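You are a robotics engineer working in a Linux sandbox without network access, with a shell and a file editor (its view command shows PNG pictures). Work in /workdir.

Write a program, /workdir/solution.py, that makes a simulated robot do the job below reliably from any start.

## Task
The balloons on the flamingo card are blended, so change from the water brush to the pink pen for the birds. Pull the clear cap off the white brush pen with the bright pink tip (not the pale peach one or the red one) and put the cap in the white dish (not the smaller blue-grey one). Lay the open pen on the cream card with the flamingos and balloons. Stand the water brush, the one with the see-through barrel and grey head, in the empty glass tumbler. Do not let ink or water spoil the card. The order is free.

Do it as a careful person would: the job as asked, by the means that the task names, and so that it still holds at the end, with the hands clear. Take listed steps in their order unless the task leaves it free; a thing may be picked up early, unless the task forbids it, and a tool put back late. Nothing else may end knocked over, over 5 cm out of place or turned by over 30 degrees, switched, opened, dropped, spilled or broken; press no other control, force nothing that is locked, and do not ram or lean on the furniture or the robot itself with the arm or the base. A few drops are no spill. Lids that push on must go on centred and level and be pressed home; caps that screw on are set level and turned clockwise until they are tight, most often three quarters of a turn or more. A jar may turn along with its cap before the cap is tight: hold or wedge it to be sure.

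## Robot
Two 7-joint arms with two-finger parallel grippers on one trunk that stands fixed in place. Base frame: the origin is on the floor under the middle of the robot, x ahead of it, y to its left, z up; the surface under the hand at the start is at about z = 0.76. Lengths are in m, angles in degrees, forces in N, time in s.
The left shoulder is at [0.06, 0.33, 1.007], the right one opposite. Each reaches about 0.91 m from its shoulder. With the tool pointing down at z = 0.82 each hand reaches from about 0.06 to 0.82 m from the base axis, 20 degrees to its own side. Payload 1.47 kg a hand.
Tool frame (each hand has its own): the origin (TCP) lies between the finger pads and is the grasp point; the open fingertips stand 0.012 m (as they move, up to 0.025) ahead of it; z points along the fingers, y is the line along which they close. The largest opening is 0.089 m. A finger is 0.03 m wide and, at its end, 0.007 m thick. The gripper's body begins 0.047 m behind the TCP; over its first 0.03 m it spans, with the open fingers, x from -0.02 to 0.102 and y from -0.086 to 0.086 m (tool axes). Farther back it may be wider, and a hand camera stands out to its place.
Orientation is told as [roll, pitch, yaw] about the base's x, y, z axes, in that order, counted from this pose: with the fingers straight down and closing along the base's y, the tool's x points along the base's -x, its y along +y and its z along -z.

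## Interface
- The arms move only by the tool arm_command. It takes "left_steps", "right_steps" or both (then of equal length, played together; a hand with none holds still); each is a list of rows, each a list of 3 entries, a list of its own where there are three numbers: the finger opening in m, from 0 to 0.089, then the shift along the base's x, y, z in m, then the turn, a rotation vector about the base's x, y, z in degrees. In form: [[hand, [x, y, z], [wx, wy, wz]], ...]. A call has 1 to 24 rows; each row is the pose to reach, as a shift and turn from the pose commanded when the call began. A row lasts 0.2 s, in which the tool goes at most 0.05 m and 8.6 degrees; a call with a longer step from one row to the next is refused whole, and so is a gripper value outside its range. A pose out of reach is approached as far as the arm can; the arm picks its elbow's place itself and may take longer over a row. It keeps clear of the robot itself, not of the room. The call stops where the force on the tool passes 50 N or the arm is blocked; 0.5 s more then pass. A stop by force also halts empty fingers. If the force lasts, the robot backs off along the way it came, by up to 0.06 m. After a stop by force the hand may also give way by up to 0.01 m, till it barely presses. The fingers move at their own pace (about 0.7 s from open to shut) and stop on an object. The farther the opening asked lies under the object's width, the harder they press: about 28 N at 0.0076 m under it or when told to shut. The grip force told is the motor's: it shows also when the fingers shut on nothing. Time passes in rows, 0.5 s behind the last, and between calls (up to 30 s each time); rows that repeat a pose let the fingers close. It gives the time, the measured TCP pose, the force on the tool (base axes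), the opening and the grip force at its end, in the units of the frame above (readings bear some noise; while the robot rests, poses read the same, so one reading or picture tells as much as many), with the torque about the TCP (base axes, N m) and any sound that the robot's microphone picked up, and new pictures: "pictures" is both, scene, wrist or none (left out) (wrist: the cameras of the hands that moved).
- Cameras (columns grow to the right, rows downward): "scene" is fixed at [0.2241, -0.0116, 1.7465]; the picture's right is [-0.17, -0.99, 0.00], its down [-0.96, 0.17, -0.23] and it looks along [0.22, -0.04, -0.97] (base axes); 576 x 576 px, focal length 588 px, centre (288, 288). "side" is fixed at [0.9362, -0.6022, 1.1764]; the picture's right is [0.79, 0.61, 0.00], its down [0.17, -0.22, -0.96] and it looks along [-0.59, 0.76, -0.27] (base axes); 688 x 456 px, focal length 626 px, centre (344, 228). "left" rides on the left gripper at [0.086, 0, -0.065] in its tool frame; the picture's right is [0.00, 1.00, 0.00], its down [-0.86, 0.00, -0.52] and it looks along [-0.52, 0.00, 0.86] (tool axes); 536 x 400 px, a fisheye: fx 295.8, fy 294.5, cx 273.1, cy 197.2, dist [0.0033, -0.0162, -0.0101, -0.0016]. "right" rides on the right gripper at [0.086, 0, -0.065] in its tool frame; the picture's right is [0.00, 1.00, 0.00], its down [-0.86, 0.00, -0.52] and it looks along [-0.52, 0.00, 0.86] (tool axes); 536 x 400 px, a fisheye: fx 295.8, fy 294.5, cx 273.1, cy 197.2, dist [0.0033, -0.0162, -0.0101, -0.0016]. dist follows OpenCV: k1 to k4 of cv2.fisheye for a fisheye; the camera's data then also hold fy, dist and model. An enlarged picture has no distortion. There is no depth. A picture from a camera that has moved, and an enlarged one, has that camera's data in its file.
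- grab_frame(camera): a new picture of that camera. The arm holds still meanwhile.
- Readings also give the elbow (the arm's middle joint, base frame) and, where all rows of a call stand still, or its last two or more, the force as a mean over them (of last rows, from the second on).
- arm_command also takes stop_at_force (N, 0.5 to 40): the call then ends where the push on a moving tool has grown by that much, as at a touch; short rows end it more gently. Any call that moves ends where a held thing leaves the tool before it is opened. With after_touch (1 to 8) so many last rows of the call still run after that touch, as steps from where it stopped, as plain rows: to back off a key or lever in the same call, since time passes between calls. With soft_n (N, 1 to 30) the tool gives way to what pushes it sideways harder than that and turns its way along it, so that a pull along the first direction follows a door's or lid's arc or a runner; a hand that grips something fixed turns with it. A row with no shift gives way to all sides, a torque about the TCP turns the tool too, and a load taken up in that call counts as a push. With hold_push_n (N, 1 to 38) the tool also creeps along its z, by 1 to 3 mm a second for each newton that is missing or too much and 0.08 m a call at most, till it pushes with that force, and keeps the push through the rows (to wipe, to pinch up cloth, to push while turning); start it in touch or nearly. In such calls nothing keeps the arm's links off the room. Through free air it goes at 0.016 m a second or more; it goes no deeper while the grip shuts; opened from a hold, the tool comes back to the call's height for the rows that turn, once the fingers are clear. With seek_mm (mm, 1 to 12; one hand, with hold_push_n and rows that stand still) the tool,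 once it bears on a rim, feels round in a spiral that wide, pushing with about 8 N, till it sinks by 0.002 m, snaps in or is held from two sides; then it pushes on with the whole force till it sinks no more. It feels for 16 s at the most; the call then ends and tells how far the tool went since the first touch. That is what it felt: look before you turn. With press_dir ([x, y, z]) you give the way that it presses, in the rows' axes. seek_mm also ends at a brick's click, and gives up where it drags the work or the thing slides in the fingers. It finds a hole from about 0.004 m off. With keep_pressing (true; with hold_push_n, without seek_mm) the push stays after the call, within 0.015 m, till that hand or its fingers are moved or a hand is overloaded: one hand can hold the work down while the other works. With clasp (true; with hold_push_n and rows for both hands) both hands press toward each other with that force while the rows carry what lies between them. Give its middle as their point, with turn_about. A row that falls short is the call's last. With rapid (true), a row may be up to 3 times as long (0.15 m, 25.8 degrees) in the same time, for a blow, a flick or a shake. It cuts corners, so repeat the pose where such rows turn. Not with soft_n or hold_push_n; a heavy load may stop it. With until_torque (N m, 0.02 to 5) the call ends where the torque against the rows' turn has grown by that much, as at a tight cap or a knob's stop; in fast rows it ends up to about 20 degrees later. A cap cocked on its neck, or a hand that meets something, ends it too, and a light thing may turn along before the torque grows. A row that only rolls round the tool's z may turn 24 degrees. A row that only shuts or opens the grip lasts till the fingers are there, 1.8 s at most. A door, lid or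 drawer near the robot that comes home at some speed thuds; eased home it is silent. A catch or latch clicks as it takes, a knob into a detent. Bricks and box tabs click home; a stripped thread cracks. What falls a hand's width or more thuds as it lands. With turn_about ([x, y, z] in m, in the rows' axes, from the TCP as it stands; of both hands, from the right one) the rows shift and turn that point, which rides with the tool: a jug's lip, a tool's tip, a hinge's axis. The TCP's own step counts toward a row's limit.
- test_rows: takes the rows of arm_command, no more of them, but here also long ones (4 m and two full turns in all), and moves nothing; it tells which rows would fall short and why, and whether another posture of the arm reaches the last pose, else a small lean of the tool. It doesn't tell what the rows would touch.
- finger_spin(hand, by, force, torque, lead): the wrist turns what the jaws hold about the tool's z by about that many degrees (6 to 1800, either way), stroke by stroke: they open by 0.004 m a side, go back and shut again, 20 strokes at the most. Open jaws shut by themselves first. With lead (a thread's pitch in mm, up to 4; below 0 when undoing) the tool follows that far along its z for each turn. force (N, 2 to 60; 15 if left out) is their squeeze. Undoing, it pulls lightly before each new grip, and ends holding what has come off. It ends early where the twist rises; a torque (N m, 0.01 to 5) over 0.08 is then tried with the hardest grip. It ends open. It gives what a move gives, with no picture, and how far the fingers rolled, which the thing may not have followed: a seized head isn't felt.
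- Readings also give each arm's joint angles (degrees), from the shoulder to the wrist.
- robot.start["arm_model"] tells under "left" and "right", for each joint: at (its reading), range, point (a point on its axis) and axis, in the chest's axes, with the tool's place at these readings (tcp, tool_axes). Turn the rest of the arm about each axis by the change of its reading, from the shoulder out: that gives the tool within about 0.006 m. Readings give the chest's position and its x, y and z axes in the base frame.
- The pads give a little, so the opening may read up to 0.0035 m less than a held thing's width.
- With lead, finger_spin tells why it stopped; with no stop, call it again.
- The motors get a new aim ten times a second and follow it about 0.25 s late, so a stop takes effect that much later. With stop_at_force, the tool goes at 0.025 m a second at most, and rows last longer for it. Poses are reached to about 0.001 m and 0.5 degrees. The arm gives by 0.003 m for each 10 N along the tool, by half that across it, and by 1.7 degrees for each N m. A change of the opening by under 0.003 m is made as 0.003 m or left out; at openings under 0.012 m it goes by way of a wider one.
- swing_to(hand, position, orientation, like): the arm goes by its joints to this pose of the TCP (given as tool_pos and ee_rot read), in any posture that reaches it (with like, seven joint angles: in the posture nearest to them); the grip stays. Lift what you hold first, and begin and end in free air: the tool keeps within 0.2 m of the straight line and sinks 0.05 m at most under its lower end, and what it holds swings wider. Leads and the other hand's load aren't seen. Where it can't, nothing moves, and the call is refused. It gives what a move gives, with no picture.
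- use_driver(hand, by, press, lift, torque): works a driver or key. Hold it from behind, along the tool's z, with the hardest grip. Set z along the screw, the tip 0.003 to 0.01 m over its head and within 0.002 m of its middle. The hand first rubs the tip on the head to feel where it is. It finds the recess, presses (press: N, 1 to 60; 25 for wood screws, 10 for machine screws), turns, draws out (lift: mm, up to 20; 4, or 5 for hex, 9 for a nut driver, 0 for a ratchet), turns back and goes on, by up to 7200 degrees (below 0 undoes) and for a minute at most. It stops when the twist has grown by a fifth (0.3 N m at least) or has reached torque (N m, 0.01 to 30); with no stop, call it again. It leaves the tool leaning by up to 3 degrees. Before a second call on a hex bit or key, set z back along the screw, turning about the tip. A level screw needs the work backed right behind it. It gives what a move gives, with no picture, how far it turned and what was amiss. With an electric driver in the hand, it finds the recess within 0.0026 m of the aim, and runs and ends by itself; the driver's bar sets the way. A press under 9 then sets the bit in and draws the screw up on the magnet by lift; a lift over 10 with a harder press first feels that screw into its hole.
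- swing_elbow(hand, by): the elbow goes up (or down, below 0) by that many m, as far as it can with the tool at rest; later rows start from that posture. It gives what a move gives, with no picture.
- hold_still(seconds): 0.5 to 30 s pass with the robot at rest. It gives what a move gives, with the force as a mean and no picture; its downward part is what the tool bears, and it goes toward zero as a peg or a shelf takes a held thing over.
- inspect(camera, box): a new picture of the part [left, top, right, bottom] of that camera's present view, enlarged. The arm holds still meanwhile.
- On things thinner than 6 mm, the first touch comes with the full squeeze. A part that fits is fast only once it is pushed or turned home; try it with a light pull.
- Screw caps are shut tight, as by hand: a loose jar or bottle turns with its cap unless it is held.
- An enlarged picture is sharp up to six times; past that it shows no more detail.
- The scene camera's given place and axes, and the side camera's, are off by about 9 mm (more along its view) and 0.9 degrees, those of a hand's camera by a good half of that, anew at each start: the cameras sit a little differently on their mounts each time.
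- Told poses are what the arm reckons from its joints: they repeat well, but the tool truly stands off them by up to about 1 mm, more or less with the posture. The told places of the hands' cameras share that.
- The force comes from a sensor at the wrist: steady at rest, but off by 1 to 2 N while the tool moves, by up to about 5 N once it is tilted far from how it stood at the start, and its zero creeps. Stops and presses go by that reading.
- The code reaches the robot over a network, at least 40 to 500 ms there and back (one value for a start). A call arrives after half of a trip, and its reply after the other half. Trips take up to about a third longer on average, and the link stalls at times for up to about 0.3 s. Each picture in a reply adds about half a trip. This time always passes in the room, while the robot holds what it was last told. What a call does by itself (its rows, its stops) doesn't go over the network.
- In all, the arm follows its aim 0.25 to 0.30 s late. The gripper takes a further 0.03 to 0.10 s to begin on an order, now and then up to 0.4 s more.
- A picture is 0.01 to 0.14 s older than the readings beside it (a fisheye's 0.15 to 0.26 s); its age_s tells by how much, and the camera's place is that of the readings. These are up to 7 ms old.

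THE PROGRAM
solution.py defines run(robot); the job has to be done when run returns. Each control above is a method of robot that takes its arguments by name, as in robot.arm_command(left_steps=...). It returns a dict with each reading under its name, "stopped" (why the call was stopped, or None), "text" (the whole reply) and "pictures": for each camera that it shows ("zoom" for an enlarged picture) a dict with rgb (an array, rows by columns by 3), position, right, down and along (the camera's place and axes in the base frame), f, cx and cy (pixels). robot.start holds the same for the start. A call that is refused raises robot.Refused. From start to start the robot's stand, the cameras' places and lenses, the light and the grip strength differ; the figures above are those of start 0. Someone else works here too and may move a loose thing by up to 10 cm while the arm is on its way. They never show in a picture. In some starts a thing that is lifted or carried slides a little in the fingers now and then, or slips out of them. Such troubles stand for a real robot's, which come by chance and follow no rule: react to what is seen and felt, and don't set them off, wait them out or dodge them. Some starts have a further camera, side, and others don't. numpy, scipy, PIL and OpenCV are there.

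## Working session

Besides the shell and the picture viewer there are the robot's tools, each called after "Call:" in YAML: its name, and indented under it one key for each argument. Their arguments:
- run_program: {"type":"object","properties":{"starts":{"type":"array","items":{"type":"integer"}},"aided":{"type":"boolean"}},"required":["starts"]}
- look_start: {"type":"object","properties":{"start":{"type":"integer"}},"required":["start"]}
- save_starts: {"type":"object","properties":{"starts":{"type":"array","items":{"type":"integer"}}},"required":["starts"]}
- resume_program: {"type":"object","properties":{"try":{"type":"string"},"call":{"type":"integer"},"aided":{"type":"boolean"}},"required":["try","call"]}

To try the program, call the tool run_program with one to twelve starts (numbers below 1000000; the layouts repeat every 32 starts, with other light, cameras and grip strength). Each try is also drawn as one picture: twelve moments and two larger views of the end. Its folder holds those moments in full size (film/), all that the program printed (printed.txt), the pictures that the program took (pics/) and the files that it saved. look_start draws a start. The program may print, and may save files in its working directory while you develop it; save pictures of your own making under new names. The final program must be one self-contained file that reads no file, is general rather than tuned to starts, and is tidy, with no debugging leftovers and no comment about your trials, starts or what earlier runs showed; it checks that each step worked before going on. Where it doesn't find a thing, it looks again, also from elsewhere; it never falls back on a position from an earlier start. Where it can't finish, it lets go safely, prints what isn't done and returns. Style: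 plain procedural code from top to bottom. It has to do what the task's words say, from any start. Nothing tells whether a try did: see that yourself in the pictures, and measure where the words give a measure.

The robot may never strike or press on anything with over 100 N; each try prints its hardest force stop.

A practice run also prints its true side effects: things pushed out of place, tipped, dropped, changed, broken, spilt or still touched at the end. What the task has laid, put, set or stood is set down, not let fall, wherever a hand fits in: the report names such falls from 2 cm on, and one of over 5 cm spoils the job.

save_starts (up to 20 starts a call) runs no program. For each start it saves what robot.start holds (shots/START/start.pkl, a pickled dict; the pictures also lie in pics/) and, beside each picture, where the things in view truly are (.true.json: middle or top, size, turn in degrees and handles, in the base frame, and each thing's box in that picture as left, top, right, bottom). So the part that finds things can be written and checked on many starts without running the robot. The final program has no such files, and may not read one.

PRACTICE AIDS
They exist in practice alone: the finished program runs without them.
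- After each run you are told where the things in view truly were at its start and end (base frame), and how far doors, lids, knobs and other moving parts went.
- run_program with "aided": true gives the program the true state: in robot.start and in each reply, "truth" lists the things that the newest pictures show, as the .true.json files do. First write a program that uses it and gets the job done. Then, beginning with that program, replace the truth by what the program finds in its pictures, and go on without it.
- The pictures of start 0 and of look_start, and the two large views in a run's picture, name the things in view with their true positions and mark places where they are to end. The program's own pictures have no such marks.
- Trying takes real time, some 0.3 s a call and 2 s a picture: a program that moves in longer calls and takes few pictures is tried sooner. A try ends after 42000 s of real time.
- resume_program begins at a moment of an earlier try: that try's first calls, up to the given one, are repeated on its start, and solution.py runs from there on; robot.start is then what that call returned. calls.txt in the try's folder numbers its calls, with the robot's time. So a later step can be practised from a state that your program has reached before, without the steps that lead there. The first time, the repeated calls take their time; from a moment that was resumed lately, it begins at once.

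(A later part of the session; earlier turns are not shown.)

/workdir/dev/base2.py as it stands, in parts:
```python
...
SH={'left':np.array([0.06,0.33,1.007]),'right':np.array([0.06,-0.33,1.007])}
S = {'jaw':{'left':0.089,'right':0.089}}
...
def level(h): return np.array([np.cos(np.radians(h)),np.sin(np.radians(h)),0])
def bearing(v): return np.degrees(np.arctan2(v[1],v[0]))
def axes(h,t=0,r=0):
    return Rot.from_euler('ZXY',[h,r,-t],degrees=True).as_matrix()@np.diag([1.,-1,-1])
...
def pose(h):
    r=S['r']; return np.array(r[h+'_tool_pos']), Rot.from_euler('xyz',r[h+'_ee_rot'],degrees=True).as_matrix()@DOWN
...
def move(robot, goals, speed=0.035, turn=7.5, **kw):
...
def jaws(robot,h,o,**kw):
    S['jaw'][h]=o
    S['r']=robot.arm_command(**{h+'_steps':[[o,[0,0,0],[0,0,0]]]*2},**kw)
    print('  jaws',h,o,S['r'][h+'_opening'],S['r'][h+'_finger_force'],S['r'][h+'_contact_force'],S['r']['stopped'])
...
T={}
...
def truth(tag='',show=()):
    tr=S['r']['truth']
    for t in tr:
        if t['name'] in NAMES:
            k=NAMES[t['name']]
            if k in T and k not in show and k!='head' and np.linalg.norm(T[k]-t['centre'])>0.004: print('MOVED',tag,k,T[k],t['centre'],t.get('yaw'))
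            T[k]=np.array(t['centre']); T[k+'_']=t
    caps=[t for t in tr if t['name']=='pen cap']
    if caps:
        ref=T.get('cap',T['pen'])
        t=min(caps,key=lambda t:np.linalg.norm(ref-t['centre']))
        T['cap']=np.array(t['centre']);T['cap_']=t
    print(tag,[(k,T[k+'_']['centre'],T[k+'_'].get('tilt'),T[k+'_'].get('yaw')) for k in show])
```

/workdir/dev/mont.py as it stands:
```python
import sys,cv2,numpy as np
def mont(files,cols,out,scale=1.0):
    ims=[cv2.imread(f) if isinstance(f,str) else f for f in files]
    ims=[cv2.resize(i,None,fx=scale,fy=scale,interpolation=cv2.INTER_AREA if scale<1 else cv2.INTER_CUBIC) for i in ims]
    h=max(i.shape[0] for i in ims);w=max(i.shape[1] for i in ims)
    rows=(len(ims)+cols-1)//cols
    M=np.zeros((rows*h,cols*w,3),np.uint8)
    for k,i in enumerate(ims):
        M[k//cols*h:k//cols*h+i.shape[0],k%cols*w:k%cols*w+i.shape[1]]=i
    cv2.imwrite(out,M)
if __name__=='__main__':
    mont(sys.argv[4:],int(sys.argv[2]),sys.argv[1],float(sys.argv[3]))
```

```bash
cd /workdir; sed -n '24,85p' runs/005_start0/printed.txt | cut -c1-170
```

```text
  t 31.0 left err [0.1 0.  0.1] [12.1 29.9  0.1] F [0.1, 0.4, 0.2] o 0.0396 0.1 [-15. -21.  63. 157. -21.  19.  80.]
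  t 31.0 right err [-0.3  0.3 -0.4] [20.   0.2  0. ] F [-0.2, -0.1, 0.2] o 0.0296 0.0 [ 39. -26. -28. 130. -13.  74.  -3.]
over pen []
  t 32.3 left err [-0.  -0.2  0.3] [11.9 29.9  0. ] F [0.2, -0.2, 0.3] o 0.0396 0.1 [-15. -21.  63. 157. -21.  19.  80.]
  t 32.3 right err [-0.1  0.2 -0.2] [20.1  0.1  0. ] F [0.3, -0.2, 0.2] o 0.0296 0.1 [ 39. -26. -28. 130. -13.  74.  -4.]
over pen []
  t 33.9 left err [-0.6 -0.4 -0.2] [11.8 30.4 -0.1] F [-0.1, -0.3, 0.6] o 0.0396 0.0 [-43. -22.  90. 157. -32.   9.  93.]
   EXTRA ["stopped in row 7 (left hand): the force on the tool changed by as much as was asked; the commanded pose now lies on the row's li
  t 36.1 left err [-0.5  0.9  9.2] [12.1 30.1  0. ] F [-0.2, -0.2, 0.8] o 0.0296 0.0 [-49. -23.  96. 157. -32.   7.  94.]
touch [0.3688 0.0918 0.7892]
  t 37.0 left err [ 0.   0.  -0.1] [12.1 30.1  0. ] F [0.3, -0.2, -0.1] o 0.0296 0.1 [-48. -23.  95. 157. -32.   7.  94.]
  jaws left 0.0 0.0104 28.5 [1.2, -0.6, 2.6] None
grip [('pen', [0.384, 0.094, 0.766], 89, 47.0), ('cap', [0.646, 0.15, 0.771], 89, -103.0)]
  t 40.5 left err [ 0.2  0.2 -1. ] [12.1 29.6  0.1] F [0.0, -0.2, -0.2] o 0.01 27.9 [-24. -19.  71. 157. -28.  16.  87.]
lift [('pen', [0.384, 0.094, 0.804], 89, 32.0), ('cap', [0.646, 0.15, 0.771], 89, -103.0)]
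  t 45.9 left err [0.1 0.2 0.4] [-150.1   30.3   29.9] F [0.7, 0.0, 0.6] o 0.01 28.4 [-138.  -53.  133.  101. -104.  -84.  -18.]
work [('pen', [0.448, 0.071, 0.809], 90, 121.0), ('cap', [0.646, 0.15, 0.771], 89, -103.0)]
[ 0.91438629  0.36483089 -0.17548828] [-0.8660254 -0.5        0.       ]
  t 50.0 right err [ 0.3 -0.5 -0.1] [29.9 29.9 29.9] F [0.1, 0.3, -0.4] o 0.0344 0.1 [ 41.  42. -11.  89.  70.  32. -43.]
  t 52.3 right err [ 3.6 -1.7  6.4] [29.9 30.5 29.6] F [1.8, -2.6, 5.5] o 0.036 1.1 [ 43.  54. -10.  78.  71.  30. -41.]
at cap [('pen', [0.448, 0.071, 0.809], 90, 122.0), ('cap', [0.648, 0.16, 0.77], 91, -120.0)]
  jaws right 0.0 0.0 22.9 [0.8, 0.0, 0.0] stopped in row 1 (right hand): the held thing left the tool; the commanded pose is now the measured one
grip cap [('pen', [0.448, 0.071, 0.809], 90, 122.0), ('cap', [0.65, 0.161, 0.77], 91, -119.0)]
[0.4, 0.6, -0.3] [0.1, 0.0, 0.2] None
pull [('pen', [0.448, 0.071, 0.809], 90, 122.0), ('cap', [0.651, 0.163, 0.771], 90, -121.0)]
[0.1, 0.2, -0.3] [0.2, -0.2, 0.3] None
pull [('pen', [0.448, 0.071, 0.809], 90, 122.0), ('cap', [0.651, 0.163, 0.771], 90, -121.0)]
[0.3, 0.4, -0.5] [0.0, 0.3, 0.4] None
pull [('pen', [0.448, 0.071, 0.809], 90, 122.0), ('cap', [0.651, 0.163, 0.771], 90, -121.0)]
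[0.1, 0.3, -0.3] [0.2, -0.1, 0.4] None
pull [('pen', [0.448, 0.071, 0.809], 90, 122.0), ('cap', [0.651, 0.163, 0.771], 90, -121.0)]
[0.2, 0.5, -0.5] [0.3, -0.2, 0.6] None
pull [('pen', [0.448, 0.071, 0.809], 90, 122.0), ('cap', [0.651, 0.163, 0.771], 90, -121.0)]
[0.2, 0.5, -0.5] [0.2, -0.1, 0.1] None
pull [('pen', [0.448, 0.071, 0.809], 90, 122.0), ('cap', [0.651, 0.163, 0.771], 90, -121.0)]
  t 63.2 right err [0.  0.3 0.6] [29.9 29.9 30.1] F [0.3, 0.4, -0.4] o 0.0 22.4 [ 43.  42.  -6.  95.  78.  24. -51.]
pulled [('pen', [0.448, 0.071, 0.809], 90, 122.0), ('cap', [0.651, 0.163, 0.771], 90, -121.0)]
  t 65.4 right err [ 0.  -0.2  0.3] [30.3 30.2 -0.2] F [-0.1, -0.3, -0.1] o 0.0 23.1 [ 63.  39. -25. 109.  54.   9. -35.]
  t 65.4 left err [-0.7 -0.2 -0.3] [-149.9   30.     0. ] F [0.1, 0.1, 0.2] o 0.01 27.7 [-138.  -63.  133.   71. -123.  -93.   20.]
apart [('pen', [0.441, 0.081, 0.805], 89, -130.0), ('cap', [0.651, 0.163, 0.771], 90, -121.0)]
  t 70.5 left err [0.2 0.8 0.9] [-0.1 30.3 -0.1] F [0.2, -0.3, 0.3] o 0.01 28.3 [ -77.  -51.   93.  128. -106.  -36.  154.]
turned [('pen', [0.47, 0.09, 0.805], 89, 14.0), ('cap', [0.651, 0.163, 0.771], 90, -121.0)]
   EXTRA ['left : row 1 (row 1: the arm would meet the other arm; short by 0.015 m and 0.0 degrees)']
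  t 71.7 left err [-243.6   39.9    0.3] [-0.1 30.3 -0.2] F [0.0, -0.4, 0.2] o 0.01 27.7 [ -78.  -51.   94.  127. -106.  -37.  154.]
over card [('pen', [0.475, 0.089, 0.805], 89, 17.0), ('cap', [0.651, 0.163, 0.771], 90, -121.0)]
   EXTRA ['left : row 1 (row 1: the arm would meet the other arm; short by 0.019 m and 1.0 degrees)']
  t 72.8 left err [-243.6   39.7    0.3] [-0.1 30.3 -0.2] F [0.0, -0.2, 0.3] o 0.01 27.7 [ -78.  -51.   94.  127. -106.  -37.  154.]
over card [('pen', [0.475, 0.089, 0.805], 89, 16.0), ('cap', [0.651, 0.163, 0.771], 90, -121.0)]
   EXTRA ['left : row 2 (row 2: the arm would meet the other arm; short by 0.004 m and 0.0 degrees)']
  t 81.0 left err [-243.6   39.6   45.3] [-0.1 30.3 -0.2] F [0.2, -0.3, 0.2] o 0.01 28.1 [ -78.  -51.   94.  127. -106.  -37.  154.]
down [('pen', [0.475, 0.089, 0.805], 89, 16.0), ('card', [0.719, 0.052, 0.765], None, None)]
  jaws left 0.016 0.0159 0.1 [0.1, -0.3, 0.3] None
open [('pen', [0.479, 0.089, 0.766], 89, -78.0), ('card', [0.719, 0.052, 0.765], None, None)]
   EXTRA ['left : row 1 (row 1: the arm would meet the other arm; short by 0.01 m and 0.0 degrees)']
  t 85.2 left err [-242.6   39.3  -19.7] [-0.  29.8 -0.1] F [-0.1, -0.4, 0.2] o 0.0159 0.2 [ -79.  -52.   94.  127. -107.  -38.  154.]
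off [('pen', [0.479, 0.089, 0.766], 89, -78.0), ('card', [0.719, 0.052, 0.765], None, None)]
  t 87.7 left err [-0.7 -0.1 -0.3] [0.  0.1 0.3] F [0.1, -0.4, 0.3] o 0.0159 0.0 [-141.  -54.  105.   62. -129.  -95.  160.]
  t 90.5 left err [ 0.2 -0.6 -0.4] [40.  -0.1 -0.5] F [0.3, -0.3, 0.6] o 0.0159 0.0 [-163.  -44.   95.   90. -136.  -86.  151.]
  t 93.8 right err [-0.1 -0.3 -0.3] [54.8 29.7 -0.3] F [-0.1, -0.4, 0.2] o 0.0 23.3 [ 78.  45. -27.  90.  40.  22. -26.]
over dish [('pen', [0.479, 0.089, 0.766], 89, -78.0), ('cap', [0.651, 0.163, 0.771], 90, -121.0)]
  t 95.0 right err [0.  0.8 0.1] [54.7 30.   0.5] F [0.2, -0.1, -0.1] o 0.0 22.6 [ 77.  44. -26.  90.  40.  22. -26.]
over dish [('pen', [0.479, 0.089, 0.766], 89, -78.0), ('cap', [0.651, 0.163, 0.771], 90, -121.0)]
```

```bash
cd /workdir; python3 - <<'E'
s=open('dev/base2.py').read()
s=s.replace("caps=[t for t in tr if t['name']=='pen cap']","""T.setdefault('others',T['card']-[0.719,0.052,0.765]+np.array([[0.636,0.196,0.771],[0.646,0.15,0.771],[0.653,0.204,0.771]]))
    caps=[t for t in tr if t['name']=='pen cap' and np.linalg.norm(T['others']-t['centre'],axis=1).min()>0.015 and t['centre'][0]<0.8]
    T['capseen']=bool(caps)""")
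s+='''
def elbow(robot,h):
    try: S['r']=robot.swing_elbow(hand=h,by=0.2)
    except robot.Refused as e: print('refused',e); return
    print('  elbow',h,S['r']['t'],np.round(S['r'][h+'_joint angles']),S['r']['stopped'])
'''
open('dev/base2.py','w').write(s)
E
cat dev/base2.py > solution.py; cat >> solution.py <<'E'
def run(robot):
    S['r']=robot.start; truth()
    S['jaw']={'left':0.04,'right':0.05}
    TL=20
    for k in range(2):
        b=T['brush'].copy(); R=axes(bearing(b-SH['right'])+150,-20)
        move(robot,{'right':([b[0],b[1],0.96],R)},pictures='both'); truth('over brush')
    b=T['brush'].copy(); g=np.array([b[0],b[1],0.868])
    move(robot,{'right':(g-R@[0,0,0.012],R)},speed=0.02,pictures='wrist'); truth('at brush')
    jaws(robot,'right',0.0)
    move(robot,{'right':(pose('right')[0]+[0,0,0.105],R)},speed=0.02,pictures='wrist'); truth('lift',['brush','head'])
    for k in range(2):
        t=T['glass']; R=axes(bearing(t-SH['right'])+150,-20)
        move(robot,{'right':(np.array([t[0],t[1],0.973])-R@[0,0,0.012],R)},speed=0.02,pictures='both'); truth('over glass',['brush','head'])
    move(robot,{'right':(pose('right')[0]-[0,0,0.07],R)},speed=0.02)
    move(robot,{'right':(pose('right')[0]-[0,0,0.032],R)},speed=0.002,stop_at_force=3,pictures='wrist'); truth('down',['brush','head'])
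    jaws(robot,'right',0.03)
    move(robot,{'right':(pose('right')[0]+[0,0,0.09],R)},speed=0.02,pictures='both'); truth('off',['brush','head'])
    # pen
    for k in range(2):
        a=T['cap']-T['pen']; h=bearing(a); a=level(h)
        g=T['pen']-0.015*a; R=axes(h,TL)
        move(robot,{'left':([g[0],g[1],0.85],R),'right':([0.35,-0.25,1.02],axes(20,0))},pictures='both'); truth('over pen')
    elbow(robot,'right')
    move(robot,{'left':([g[0],g[1],0.80],R)},speed=0.02)
    S['jaw']['left']=0.03
    move(robot,{'left':([g[0],g[1],0.78],R)},speed=0.002,stop_at_force=3)
    print('touch',pose('left')[0])
    move(robot,{'left':(pose('left')[0]+[0,0,0.001],R)},speed=0.002)
    jaws(robot,'left',0.0,pictures='both'); truth('grip',['pen','cap'])
    move(robot,{'left':(pose('left')[0]+[0,0,0.04],R)},speed=0.01,pictures='both'); truth('lift',['pen','cap'])
    W=np.array([T['dish'][0]-0.02,T['dish'][1]-0.15,0.83]); H=-155
    move(robot,{'left':(W,axes(H,TL,30))},speed=0.02,pictures='both'); truth('work',['pen','cap'])
    a=level(H); c=T['pen']+0.056*a
    R=axes(H+180,25,30); off=np.array([-0.006,0,0.016])
    S['jaw']['right']=0.035
    back=axes(H+180,0,30)[:,2]
    move(robot,{'right':(c-R@off-0.12*back+0.06*a,R)},pictures='both')
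    move(robot,{'right':(c-R@off-0.04*back,R)},pictures='both')
    move(robot,{'right':(c-R@off,R)},speed=0.01,pictures='both'); truth('at cap',['pen','cap']); robot.grab_frame(camera='left')
    if 'side' in robot.start['pictures']: robot.grab_frame(camera='side')
    jaws(robot,'right',0.0,pictures='both'); truth('grip cap',['pen','cap'])
    for k in range(6):
        S['r']=robot.arm_command(right_steps=[[0,(a*0.002).tolist(),[0,0,0]]]); print('pull',np.round(np.dot(S['r']['right_contact_force'],a),1),S['r']['left_contact_force'],S['r']['stopped'])
    move(robot,{'right':(pose('right')[0]+0.05*a,R)},speed=0.005,pictures='both'); truth('pulled',['pen','cap']); robot.grab_frame(camera='left')
    move(robot,{'right':(pose('right')[0]+[0,-0.06,0],axes(H+180,25,30)),'left':(W,axes(H,TL))},speed=0.02,pictures='both'); truth('apart',['pen','cap'])
    move(robot,{'left':(W+[0.06,0,0],axes(-80,TL))}); elbow(robot,'left')
    move(robot,{'left':(W+[0.14,0,0],axes(0,TL))},pictures='both'); truth('turned',['pen','cap'])
    for k in range(2):
        cc=np.array(T['card_']['own_corners']); h=bearing(cc[3]-cc[0]); R=axes(h,TL); g=T['card']-0.015*level(h)
        move(robot,{'left':([g[0],g[1],0.83],R)},speed=0.02,pictures='both'); truth('over card',['pen','cap'])
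    move(robot,{'left':([g[0],g[1],0.785],R)},speed=0.002,stop_at_force=3,pictures='both'); truth('down',['pen','card','cap'])
    jaws(robot,'left',0.016,pictures='wrist'); truth('open',['pen','card','cap'])
    move(robot,{'left':([g[0],g[1],0.85],R)},speed=0.01,pictures='both'); truth('off',['pen','card','cap'])
    move(robot,{'left':([0.55,0.25,1.0],axes(0,0))})
    move(robot,{'left':([0.42,0.55,1.0],axes(40,0))})
    for k in range(2):
        d=T['dish']; R=axes(bearing(d-SH['right']),25)
        move(robot,{'right':([d[0],d[1],0.84],R)},speed=0.02,pictures='both'); truth('over dish',['pen','cap'])
    move(robot,{'right':([d[0],d[1],0.785],R)},speed=0.002,stop_at_force=3,pictures='wrist'); truth('down',['cap']); print(pose('right')[0])
    jaws(robot,'right',0.02,pictures='wrist'); truth('open',['cap'])
    move(robot,{'right':([d[0],d[1],0.88],R)},speed=0.02,pictures='both'); truth('off',['pen','cap'])
    move(robot,{'right':([0.40,0.0,1.02],axes(40,0))},pictures='both'); truth('end',['pen','cap','brush'])
E
```

```text
(no output)
```

Call:
run_program:
  starts: [0]
  aided: true

```text
start 0: the program ran to its end; ended at 104 s after 52 calls; force stops 0; side effects: none; picture: runs/006_start0/film.png
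truly, at the start (base frame, m): foxglove brush pen middle [0.384, 0.094, 0.765], turned -90.0 degrees; flamingo card middle [0.719, 0.052, 0.765], its own corners [[0.657, 0.085, 0.765], [0.668, 0.003, 0.765], [0.78, 0.019, 0.765], [0.769, 0.1, 0.765]], 100% lying open; water brush middle [0.615, -0.055, 0.813], turned -90.0 degrees; tumbler middle [0.475, -0.14, 0.806], turned -90.0 degrees; pen cap middle [0.33, 0.105, 0.766], turned -90.0 degrees; brush head middle [0.615, -0.055, 0.881], turned -90.0 degrees; bead dish middle [0.475, 0.26, 0.776], turned -90.0 degrees; pen cap middle [0.636, 0.196, 0.771], turned -105.0 degrees; pen cap middle [0.646, 0.15, 0.771], turned -103.0 degrees
truly, at the end (base frame, m): foxglove brush pen middle [0.717, 0.052, 0.77], turned 170.0 degrees; flamingo card middle [0.717, 0.072, 0.765], its own corners [[0.653, 0.1, 0.765], [0.671, 0.02, 0.765], [0.781, 0.044, 0.765], [0.763, 0.124, 0.765]], 100% lying open; water brush middle [0.475, -0.141, 0.82], turned -92.0 degrees; tumbler middle [0.475, -0.14, 0.806], turned -90.0 degrees; brush head middle [0.475, -0.141, 0.888], turned -92.0 degrees; gift box lid middle [0.635, 0.48, 0.788], turned -94.0 degrees; gift box middle [0.635, 0.48, 0.776], turned -94.0 degrees; bead dish middle [0.475, 0.26, 0.776], turned -90.0 degrees; pen cap middle [0.477, 0.261, 0.772], turned 146.0 degrees; pen cap middle [0.646, 0.148, 0.771], turned -99.0 degrees; blue card middle [0.635, 0.335, 0.76], its own corners [[0.576, 0.372, 0.76], [0.581, 0.29, 0.76], [0.694, 0.298, 0.76], [0.689, 0.38, 0.76]], 100% lying open; pen cap middle [0.636, 0.196, 0.771], turned -105.0 degrees; blank white card middle [0.617, -0.216, 0.765], its own corners [[0.575, -0.272, 0.765], [0.657, -0.273, 0.765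], [0.659, -0.16, 0.765], [0.577, -0.159, 0.765]], 100% lying open; rubber stamp middle [0.755, 0.56, 0.772], turned -86.0 degrees; rubber stamp middle [0.755, 0.485, 0.772], turned -91.0 degrees; pen cap middle [0.653, 0.204, 0.771], turned 72.0 degrees
n', [0.718, 0.05, 0.805], 92, 70.0), ('cap', [0.341, -0.018, 0.81], 87, 110.0)]
   EXTRA ["stopped in row 21 (left hand): the force on the tool changed by as much as was asked; the commanded pose now lies on the row's l
  t 76.0 left err [-0.5 -0.5 10.2] [ 7.7 20.   0. ] F [0.2, 0.0, 1.3] o 0.01 28.1 [ 35.  47. -12.  84.  -5.  33.  40.]
down [('pen', [0.717, 0.051, 0.77], 90, 104.0), ('card', [0.717, 0.068, 0.765], None, None), ('cap', [0.341, -0.018, 0.81], 87, 110.0)]
  jaws left 0.016 0.0156 0.0 [0.0, -0.1, 1.1] None
open [('pen', [0.717, 0.052, 0.77], 90, 164.0), ('card', [0.717, 0.072, 0.765], None, None), ('cap', [0.341, -0.018, 0.81], 87, 110.0)]
  t 79.5 left err [-0.4 -0.5  0.3] [ 7.7 20.  -0.1] F [0.1, 0.1, 0.2] o 0.0159 0.1 [ 35.  42. -12.  83.  -5.  39.  38.]
off [('pen', [0.717, 0.052, 0.77], 90, 170.0), ('card', [0.717, 0.072, 0.765], None, None), ('cap', [0.341, -0.018, 0.81], 87, 110.0)]
  t 82.4 left err [-0.8  0.3 -0.2] [-0.2  0.2 -0.1] F [-0.5, 0.0, 0.9] o 0.0159 0.0 [ 21.   4. -12. 107.   1.  69.   8.]
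  t 85.9 left err [ 1.7 -0.5  0. ] [39.7 -0.3  0.2] F [0.0, -0.2, 0.3] o 0.0159 0.0 [  0. -11. -29. 122.  -6.  68.  14.]
  t 89.8 right err [ 0.4 -0.7  0.1] [54.8 25.2 -0.2] F [0.0, 0.0, -0.2] o 0.0116 27.2 [ 78.  46. -29.  86.  36.  30. -22.]
over dish [('pen', [0.717, 0.052, 0.77], 90, 170.0), ('cap', [0.477, 0.261, 0.821], 88, 142.0)]
  t 91.0 right err [0.4 0.6 0.1] [54.9 25.   0.4] F [0.3, 0.0, 0.0] o 0.0116 27.5 [ 77.  46. -28.  86.  37.  31. -22.]
over dish [('pen', [0.717, 0.052, 0.77], 90, 170.0), ('cap', [0.477, 0.262, 0.821], 88, 142.0)]
   EXTRA ["stopped in row 3 (right hand): the force on the tool changed by as much as was asked; the commanded pose now lies on the row's l
  t 97.8 right err [-0.2  0.3 11. ] [54.9 24.7 -0.3] F [0.1, -0.1, 0.0] o 0.0116 28.1 [ 77.  51. -27.  85.  40.  27. -24.]
down [('cap', [0.477, 0.261, 0.777], 87, 142.0)]
[0.4748 0.2603 0.796 ]
  jaws right 0.02 0.0208 0.0 [0.2, -0.2, -0.3] None
open [('cap', [0.477, 0.261, 0.772], 91, 146.0)]
  t 101.1 right err [ 0.2  0.3 -0.1] [54.9 25.  -0.1] F [0.0, 0.0, -0.2] o 0.0208 0.1 [ 79.  43. -31.  85.  34.  35. -20.]
off [('pen', [0.717, 0.052, 0.77], 90, 170.0), ('cap', [0.477, 0.261, 0.772], 91, 146.0)]
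  t 103.8 right err [-0.7  0.   0.1] [40.   0.5  0.2] F [-0.2, -0.5, 0.7] o 0.0208 0.0 [ 94.  -2. -49. 110.  -2.  71.   5.]
end [('pen', [0.717, 0.052, 0.77], 90, 170.0), ('cap', [0.477, 0.261, 0.772], 91, 146.0), ('brush', [0.475, -0.141, 0.82], 0, -92.0)]
```

```bash
cd /workdir; awk '/^touch/,/^over card/' runs/006_start0/printed.txt | cut -c1-170
```

```text
touch [0.3989 0.0906 0.7892]
  t 34.8 left err [-0.3 -0.2 -0.2] [168.   20.   -0.3] F [-0.1, 0.2, 0.2] o 0.0296 0.1 [  65.   23.  -34.  121.   22.   61. -176.]
  jaws left 0.0 0.01 28.3 [0.2, -0.1, 0.3] None
grip [('pen', [0.384, 0.093, 0.766], 89, -93.0), ('cap', [0.33, 0.105, 0.766], 89, -93.0)]
  t 38.2 left err [-0.7  0.5 -0.2] [168.5  20.    0.2] F [0.0, 0.3, -0.3] o 0.01 27.7 [  65.   18.  -35.  120.   18.   66. -172.]
lift [('pen', [0.383, 0.093, 0.805], 89, -90.0), ('cap', [0.329, 0.105, 0.806], 89, -91.0)]
  t 40.7 left err [ 0.4 -0.5  0. ] [-154.5   20.2   30.2] F [0.1, 0.3, 0.5] o 0.01 27.9 [ -36.   16.   54.  135.   38.   38. -175.]
work [('pen', [0.447, 0.092, 0.809], 89, 113.0), ('cap', [0.397, 0.069, 0.81], 89, 113.0)]
  t 43.3 right err [ 0.6 -0.3  0. ] [25.2 24.8 29.9] F [0.7, 0.4, -0.7] o 0.0344 0.0 [ 60. -18. -16. 153.  52.  16. -22.]
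  t 45.1 right err [-0.8  0.4 -0.6] [24.7 25.2 30.1] F [0.1, 0.4, -0.2] o 0.0344 0.0 [ 70.   7. -22. 136.  89.  16. -52.]
  t 46.8 right err [ 0.3 -0.4  0.4] [25.3 25.1 30.1] F [0.7, 0.7, -0.4] o 0.0344 0.2 [ 70.  14. -20. 133. 101.  17. -62.]
at cap [('pen', [0.447, 0.092, 0.809], 89, 113.0), ('cap', [0.397, 0.069, 0.81], 89, 113.0)]
  jaws right 0.0 0.0124 28.1 [-0.2, 0.5, -0.4] None
grip cap [('pen', [0.447, 0.091, 0.809], 90, 115.0), ('cap', [0.397, 0.068, 0.809], 90, 114.0)]
pull -1.9 [-1.3, -1.2, 0.7] None
pull -4.7 [-3.3, -2.2, 1.3] None
pull -5.9 [-4.6, -2.8, 1.9] None
pull -6.9 [-5.7, -3.5, 2.3] None
pull -8.9 [-7.5, -4.3, 2.5] None
pull -10.5 [-8.6, -4.7, 3.2] None
   EXTRA ['heard: pop']
  t 57.8 right err [-3.9 -0.9 -0.2] [25.2 25.1 30.1] F [0.2, 0.2, -0.5] o 0.0124 27.9 [ 72.   6. -18. 142. 112.  13. -72.]
pulled [('pen', [0.447, 0.091, 0.809], 91, 118.0), ('cap', [0.341, 0.042, 0.81], 87, 110.0)]
  t 60.1 right err [-0.6  0.2 -0.1] [25.2 25.1 30.1] F [0.0, 0.9, -0.5] o 0.0124 27.4 [ 68.  -2. -20. 151. 109.  15. -75.]
  t 60.1 left err [ 0.4  0.4 -0.8] [-155.    20.4    0. ] F [0.1, 0.1, 0.6] o 0.01 27.6 [ -14.   22.   39.  118.    2.   58. -132.]
apart [('pen', [0.441, 0.104, 0.804], 91, -73.0), ('cap', [0.341, -0.018, 0.81], 87, 110.0)]
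  t 63.3 left err [-0.3 -1.   1.1] [-80.1  19.6  -0.1] F [-0.1, -0.5, 0.0] o 0.01 27.7 [ -9.  15.  31. 129.  19.  29. -76.]
  elbow left 64.3 [ -9.  15.  31. 129.  19.  29. -76.] None
  t 67.4 left err [-0.5  0.6 -0.5] [-0.2 20.2  0. ] F [-0.6, 0.3, 0.3] o 0.01 27.9 [ 36.  22. -13. 120. -10.  20.  33.]
turned [('pen', [0.609, 0.11, 0.804], 91, 69.0), ('cap', [0.341, -0.018, 0.81], 87, 110.0)]
  t 69.8 left err [ 0.6  0.6 -0.2] [ 7.8 20.2 -0.1] F [-0.3, -0.2, 0.5] o 0.01 27.8 [ 35.  44. -12.  84.  -5.  36.  39.]
over card [('pen', [0.719, 0.052, 0.804], 91, 78.0), ('cap', [0.341, -0.018, 0.81], 87, 110.0)]
```

```bash
cd /workdir; P=runs/006_start0/pics; ls $P | grep png | tr '\n' ' '; python3 dev/mont.py view/a.png 3 0.9 $P/0{23,24,25}_side.png $P/022_{left,right}.png $P/032_{left,right}.png $P/040_left.png $P/043_left.png $P/0{48,51}_right.png 2>&1 | tail -1; tr '\n' ';' < runs/006_start0/calls.txt | sed 's/ s arm_command//g'
```

```text
000_left.png 000_right.png 000_scene.png 000_side.png 001_right.png 001_scene.png 002_right.png 002_scene.png 003_right.png 005_right.png 007_right.png 007_scene.png 008_right.png 008_scene.png 010_right.png 013_right.png 013_scene.png 014_left.png 014_right.png 014_scene.png 015_left.png 015_right.png 015_scene.png 021_left.png 021_scene.png 022_left.png 022_scene.png 023_left.png 023_scene.png 024_right.png 024_scene.png 025_right.png 025_scene.png 026_right.png 026_scene.png 027_left.png 028_side.png 029_right.png 029_scene.png 037_right.png 037_scene.png 038_left.png 039_left.png 039_right.png 039_scene.png 042_left.png 042_scene.png 043_left.png 043_scene.png 044_left.png 044_scene.png 045_left.png 045_scene.png 046_left.png 047_left.png 047_scene.png 051_right.png 051_scene.png 052_right.png 052_scene.png 053_right.png 055_right.png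 056_right.png 057_right.png 057_scene.png 058_right.png 058_scene.png 
1 2.7;2 3.8;3 5.9;4 7.5;5 9.5;6 12.1;7 13.3;8 15.0;9 19.1;10 20.5;11 22.3;12 27.4;13 28.7;14 30.2 s swing_elbow;15 31.6;16 33.8;17 34.8;18 36.3;19 38.2;20 40.7;21 43.3;22 45.1;23 46.8;24 47.3 s grab_frame;25 47.6 s grab_frame;26 49.2;27 50.4;28 51.3;29 52.2;30 53.2;31 54.1;32 55.0;33 57.8;34 58.2 s grab_frame;35 60.1;36 63.3;37 64.3 s swing_elbow;38 67.4;39 69.8;40 70.9;41 76.0;42 77.5;43 79.5;44 82.4;45 85.9;46 89.8;47 91.0;48 96.3;49 97.8;50 99.3;51 101.1;52 103.8;
```

```bash
cd /workdir; P=runs/006_start0/pics; python3 dev/mont.py view/a.png 4 0.85 $P/{002_right,005_right,008_right,010_right,022_left,025_right,027_left,037_right,038_left,044_left,052_right,057_right}.png; python3 dev/mont.py view/b.png 2 1 $P/028_side.png $P/029_scene.png
```

```text
(no output)
```

View /workdir/view/a.png

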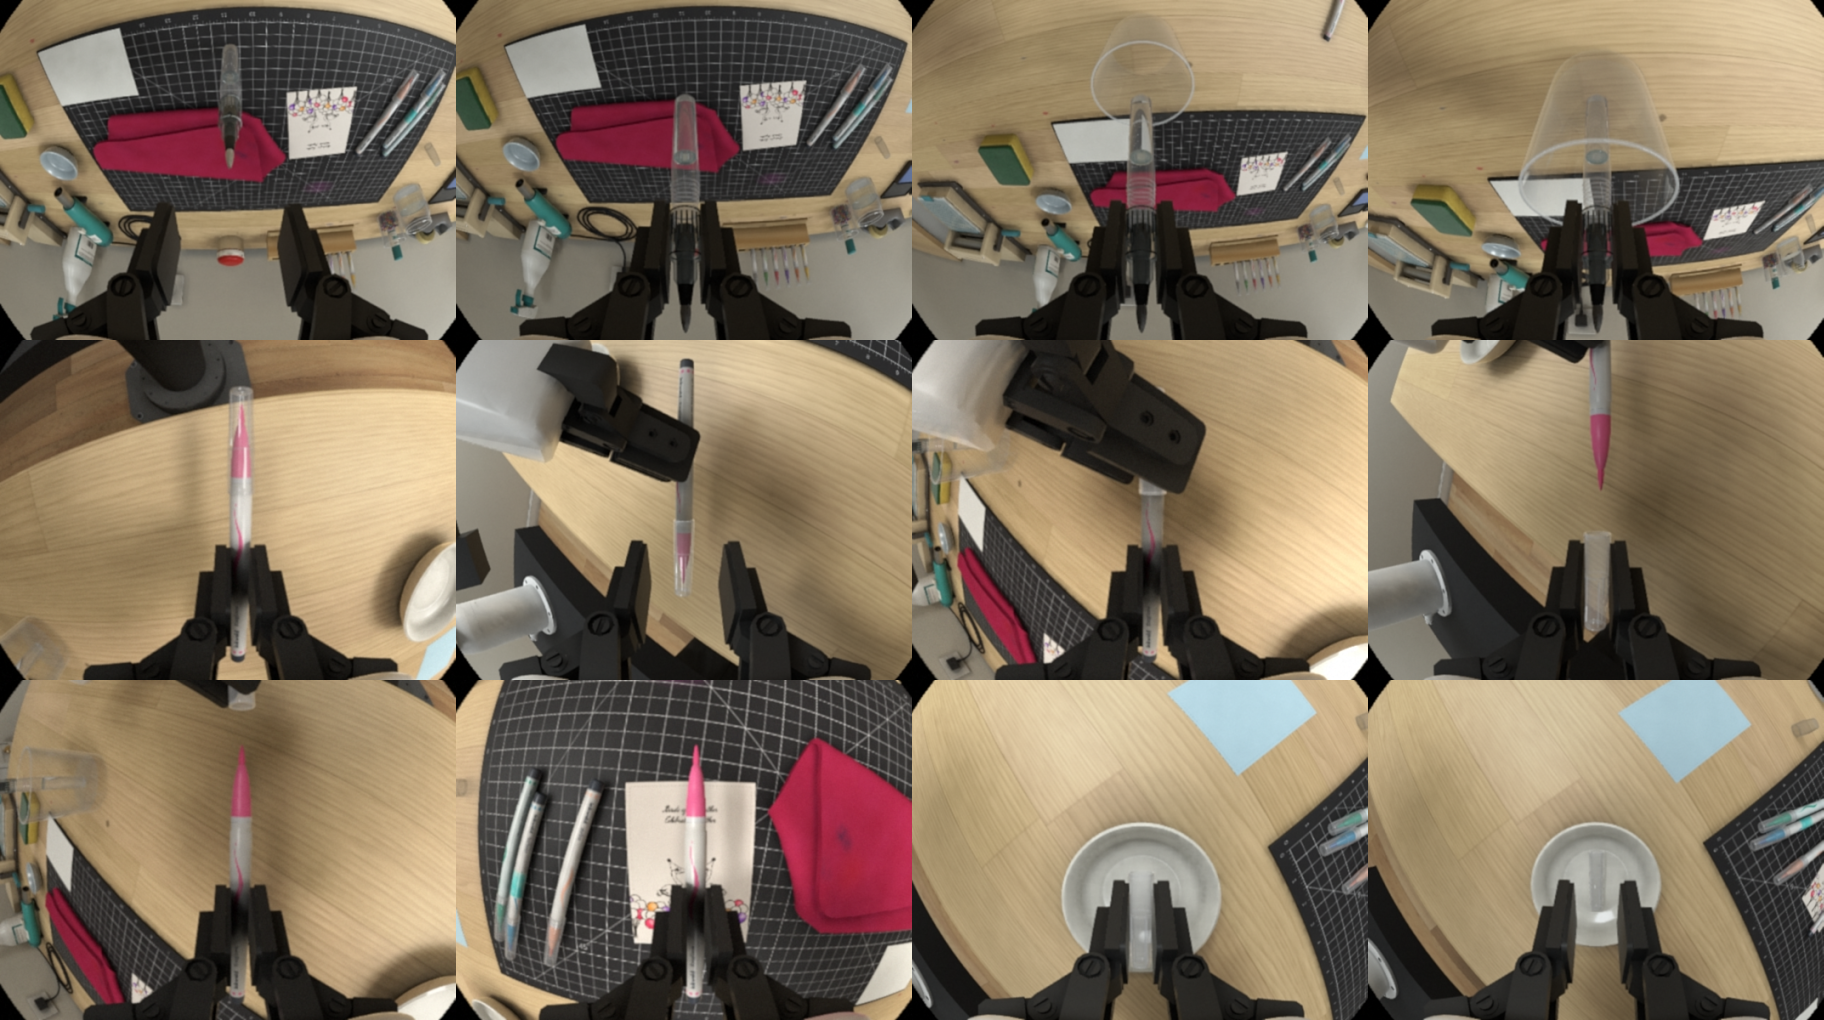

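View /workdir/view/b.png

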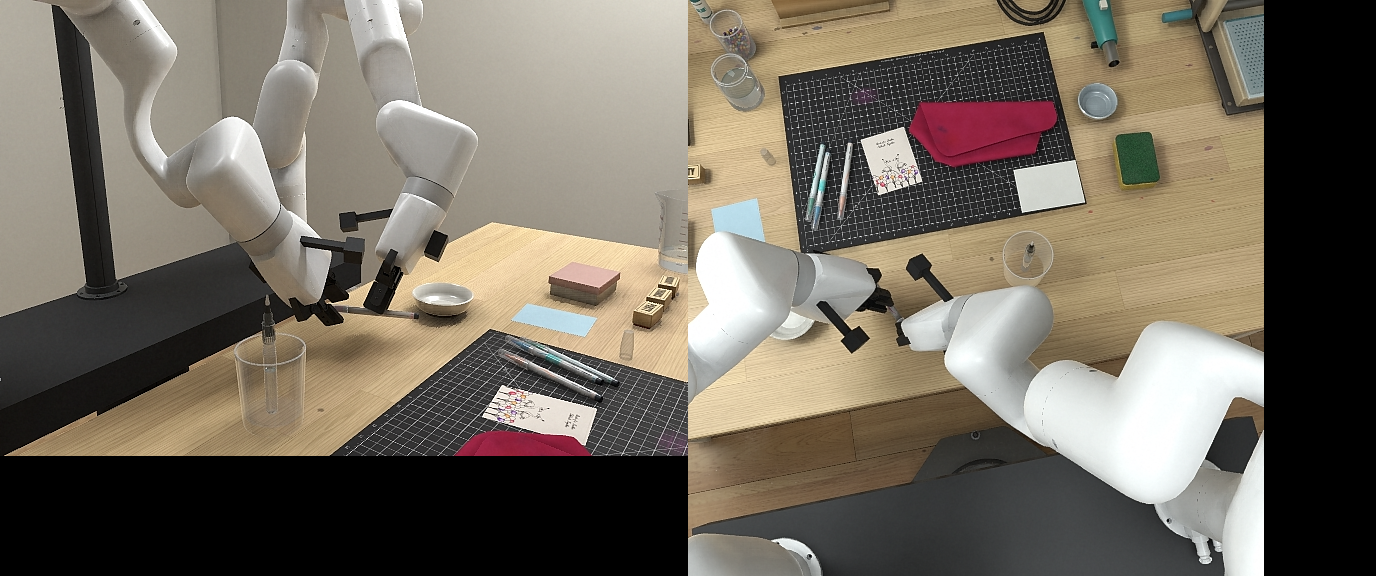

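```bash
cd /workdir; python3 - <<'E'
s=open('solution.py').read()
s=s.replace("move(robot,{'left':([g[0],g[1],0.785],R)},speed=0.002,stop_at_force=3,pictures='both')","move(robot,{'left':([g[0],g[1],0.7965],R)},speed=0.004,stop_at_force=2,pictures='both')")
open('solution.py','w').write(s)
E
cp solution.py dev/aided1.py
```

```text
(no output)
```

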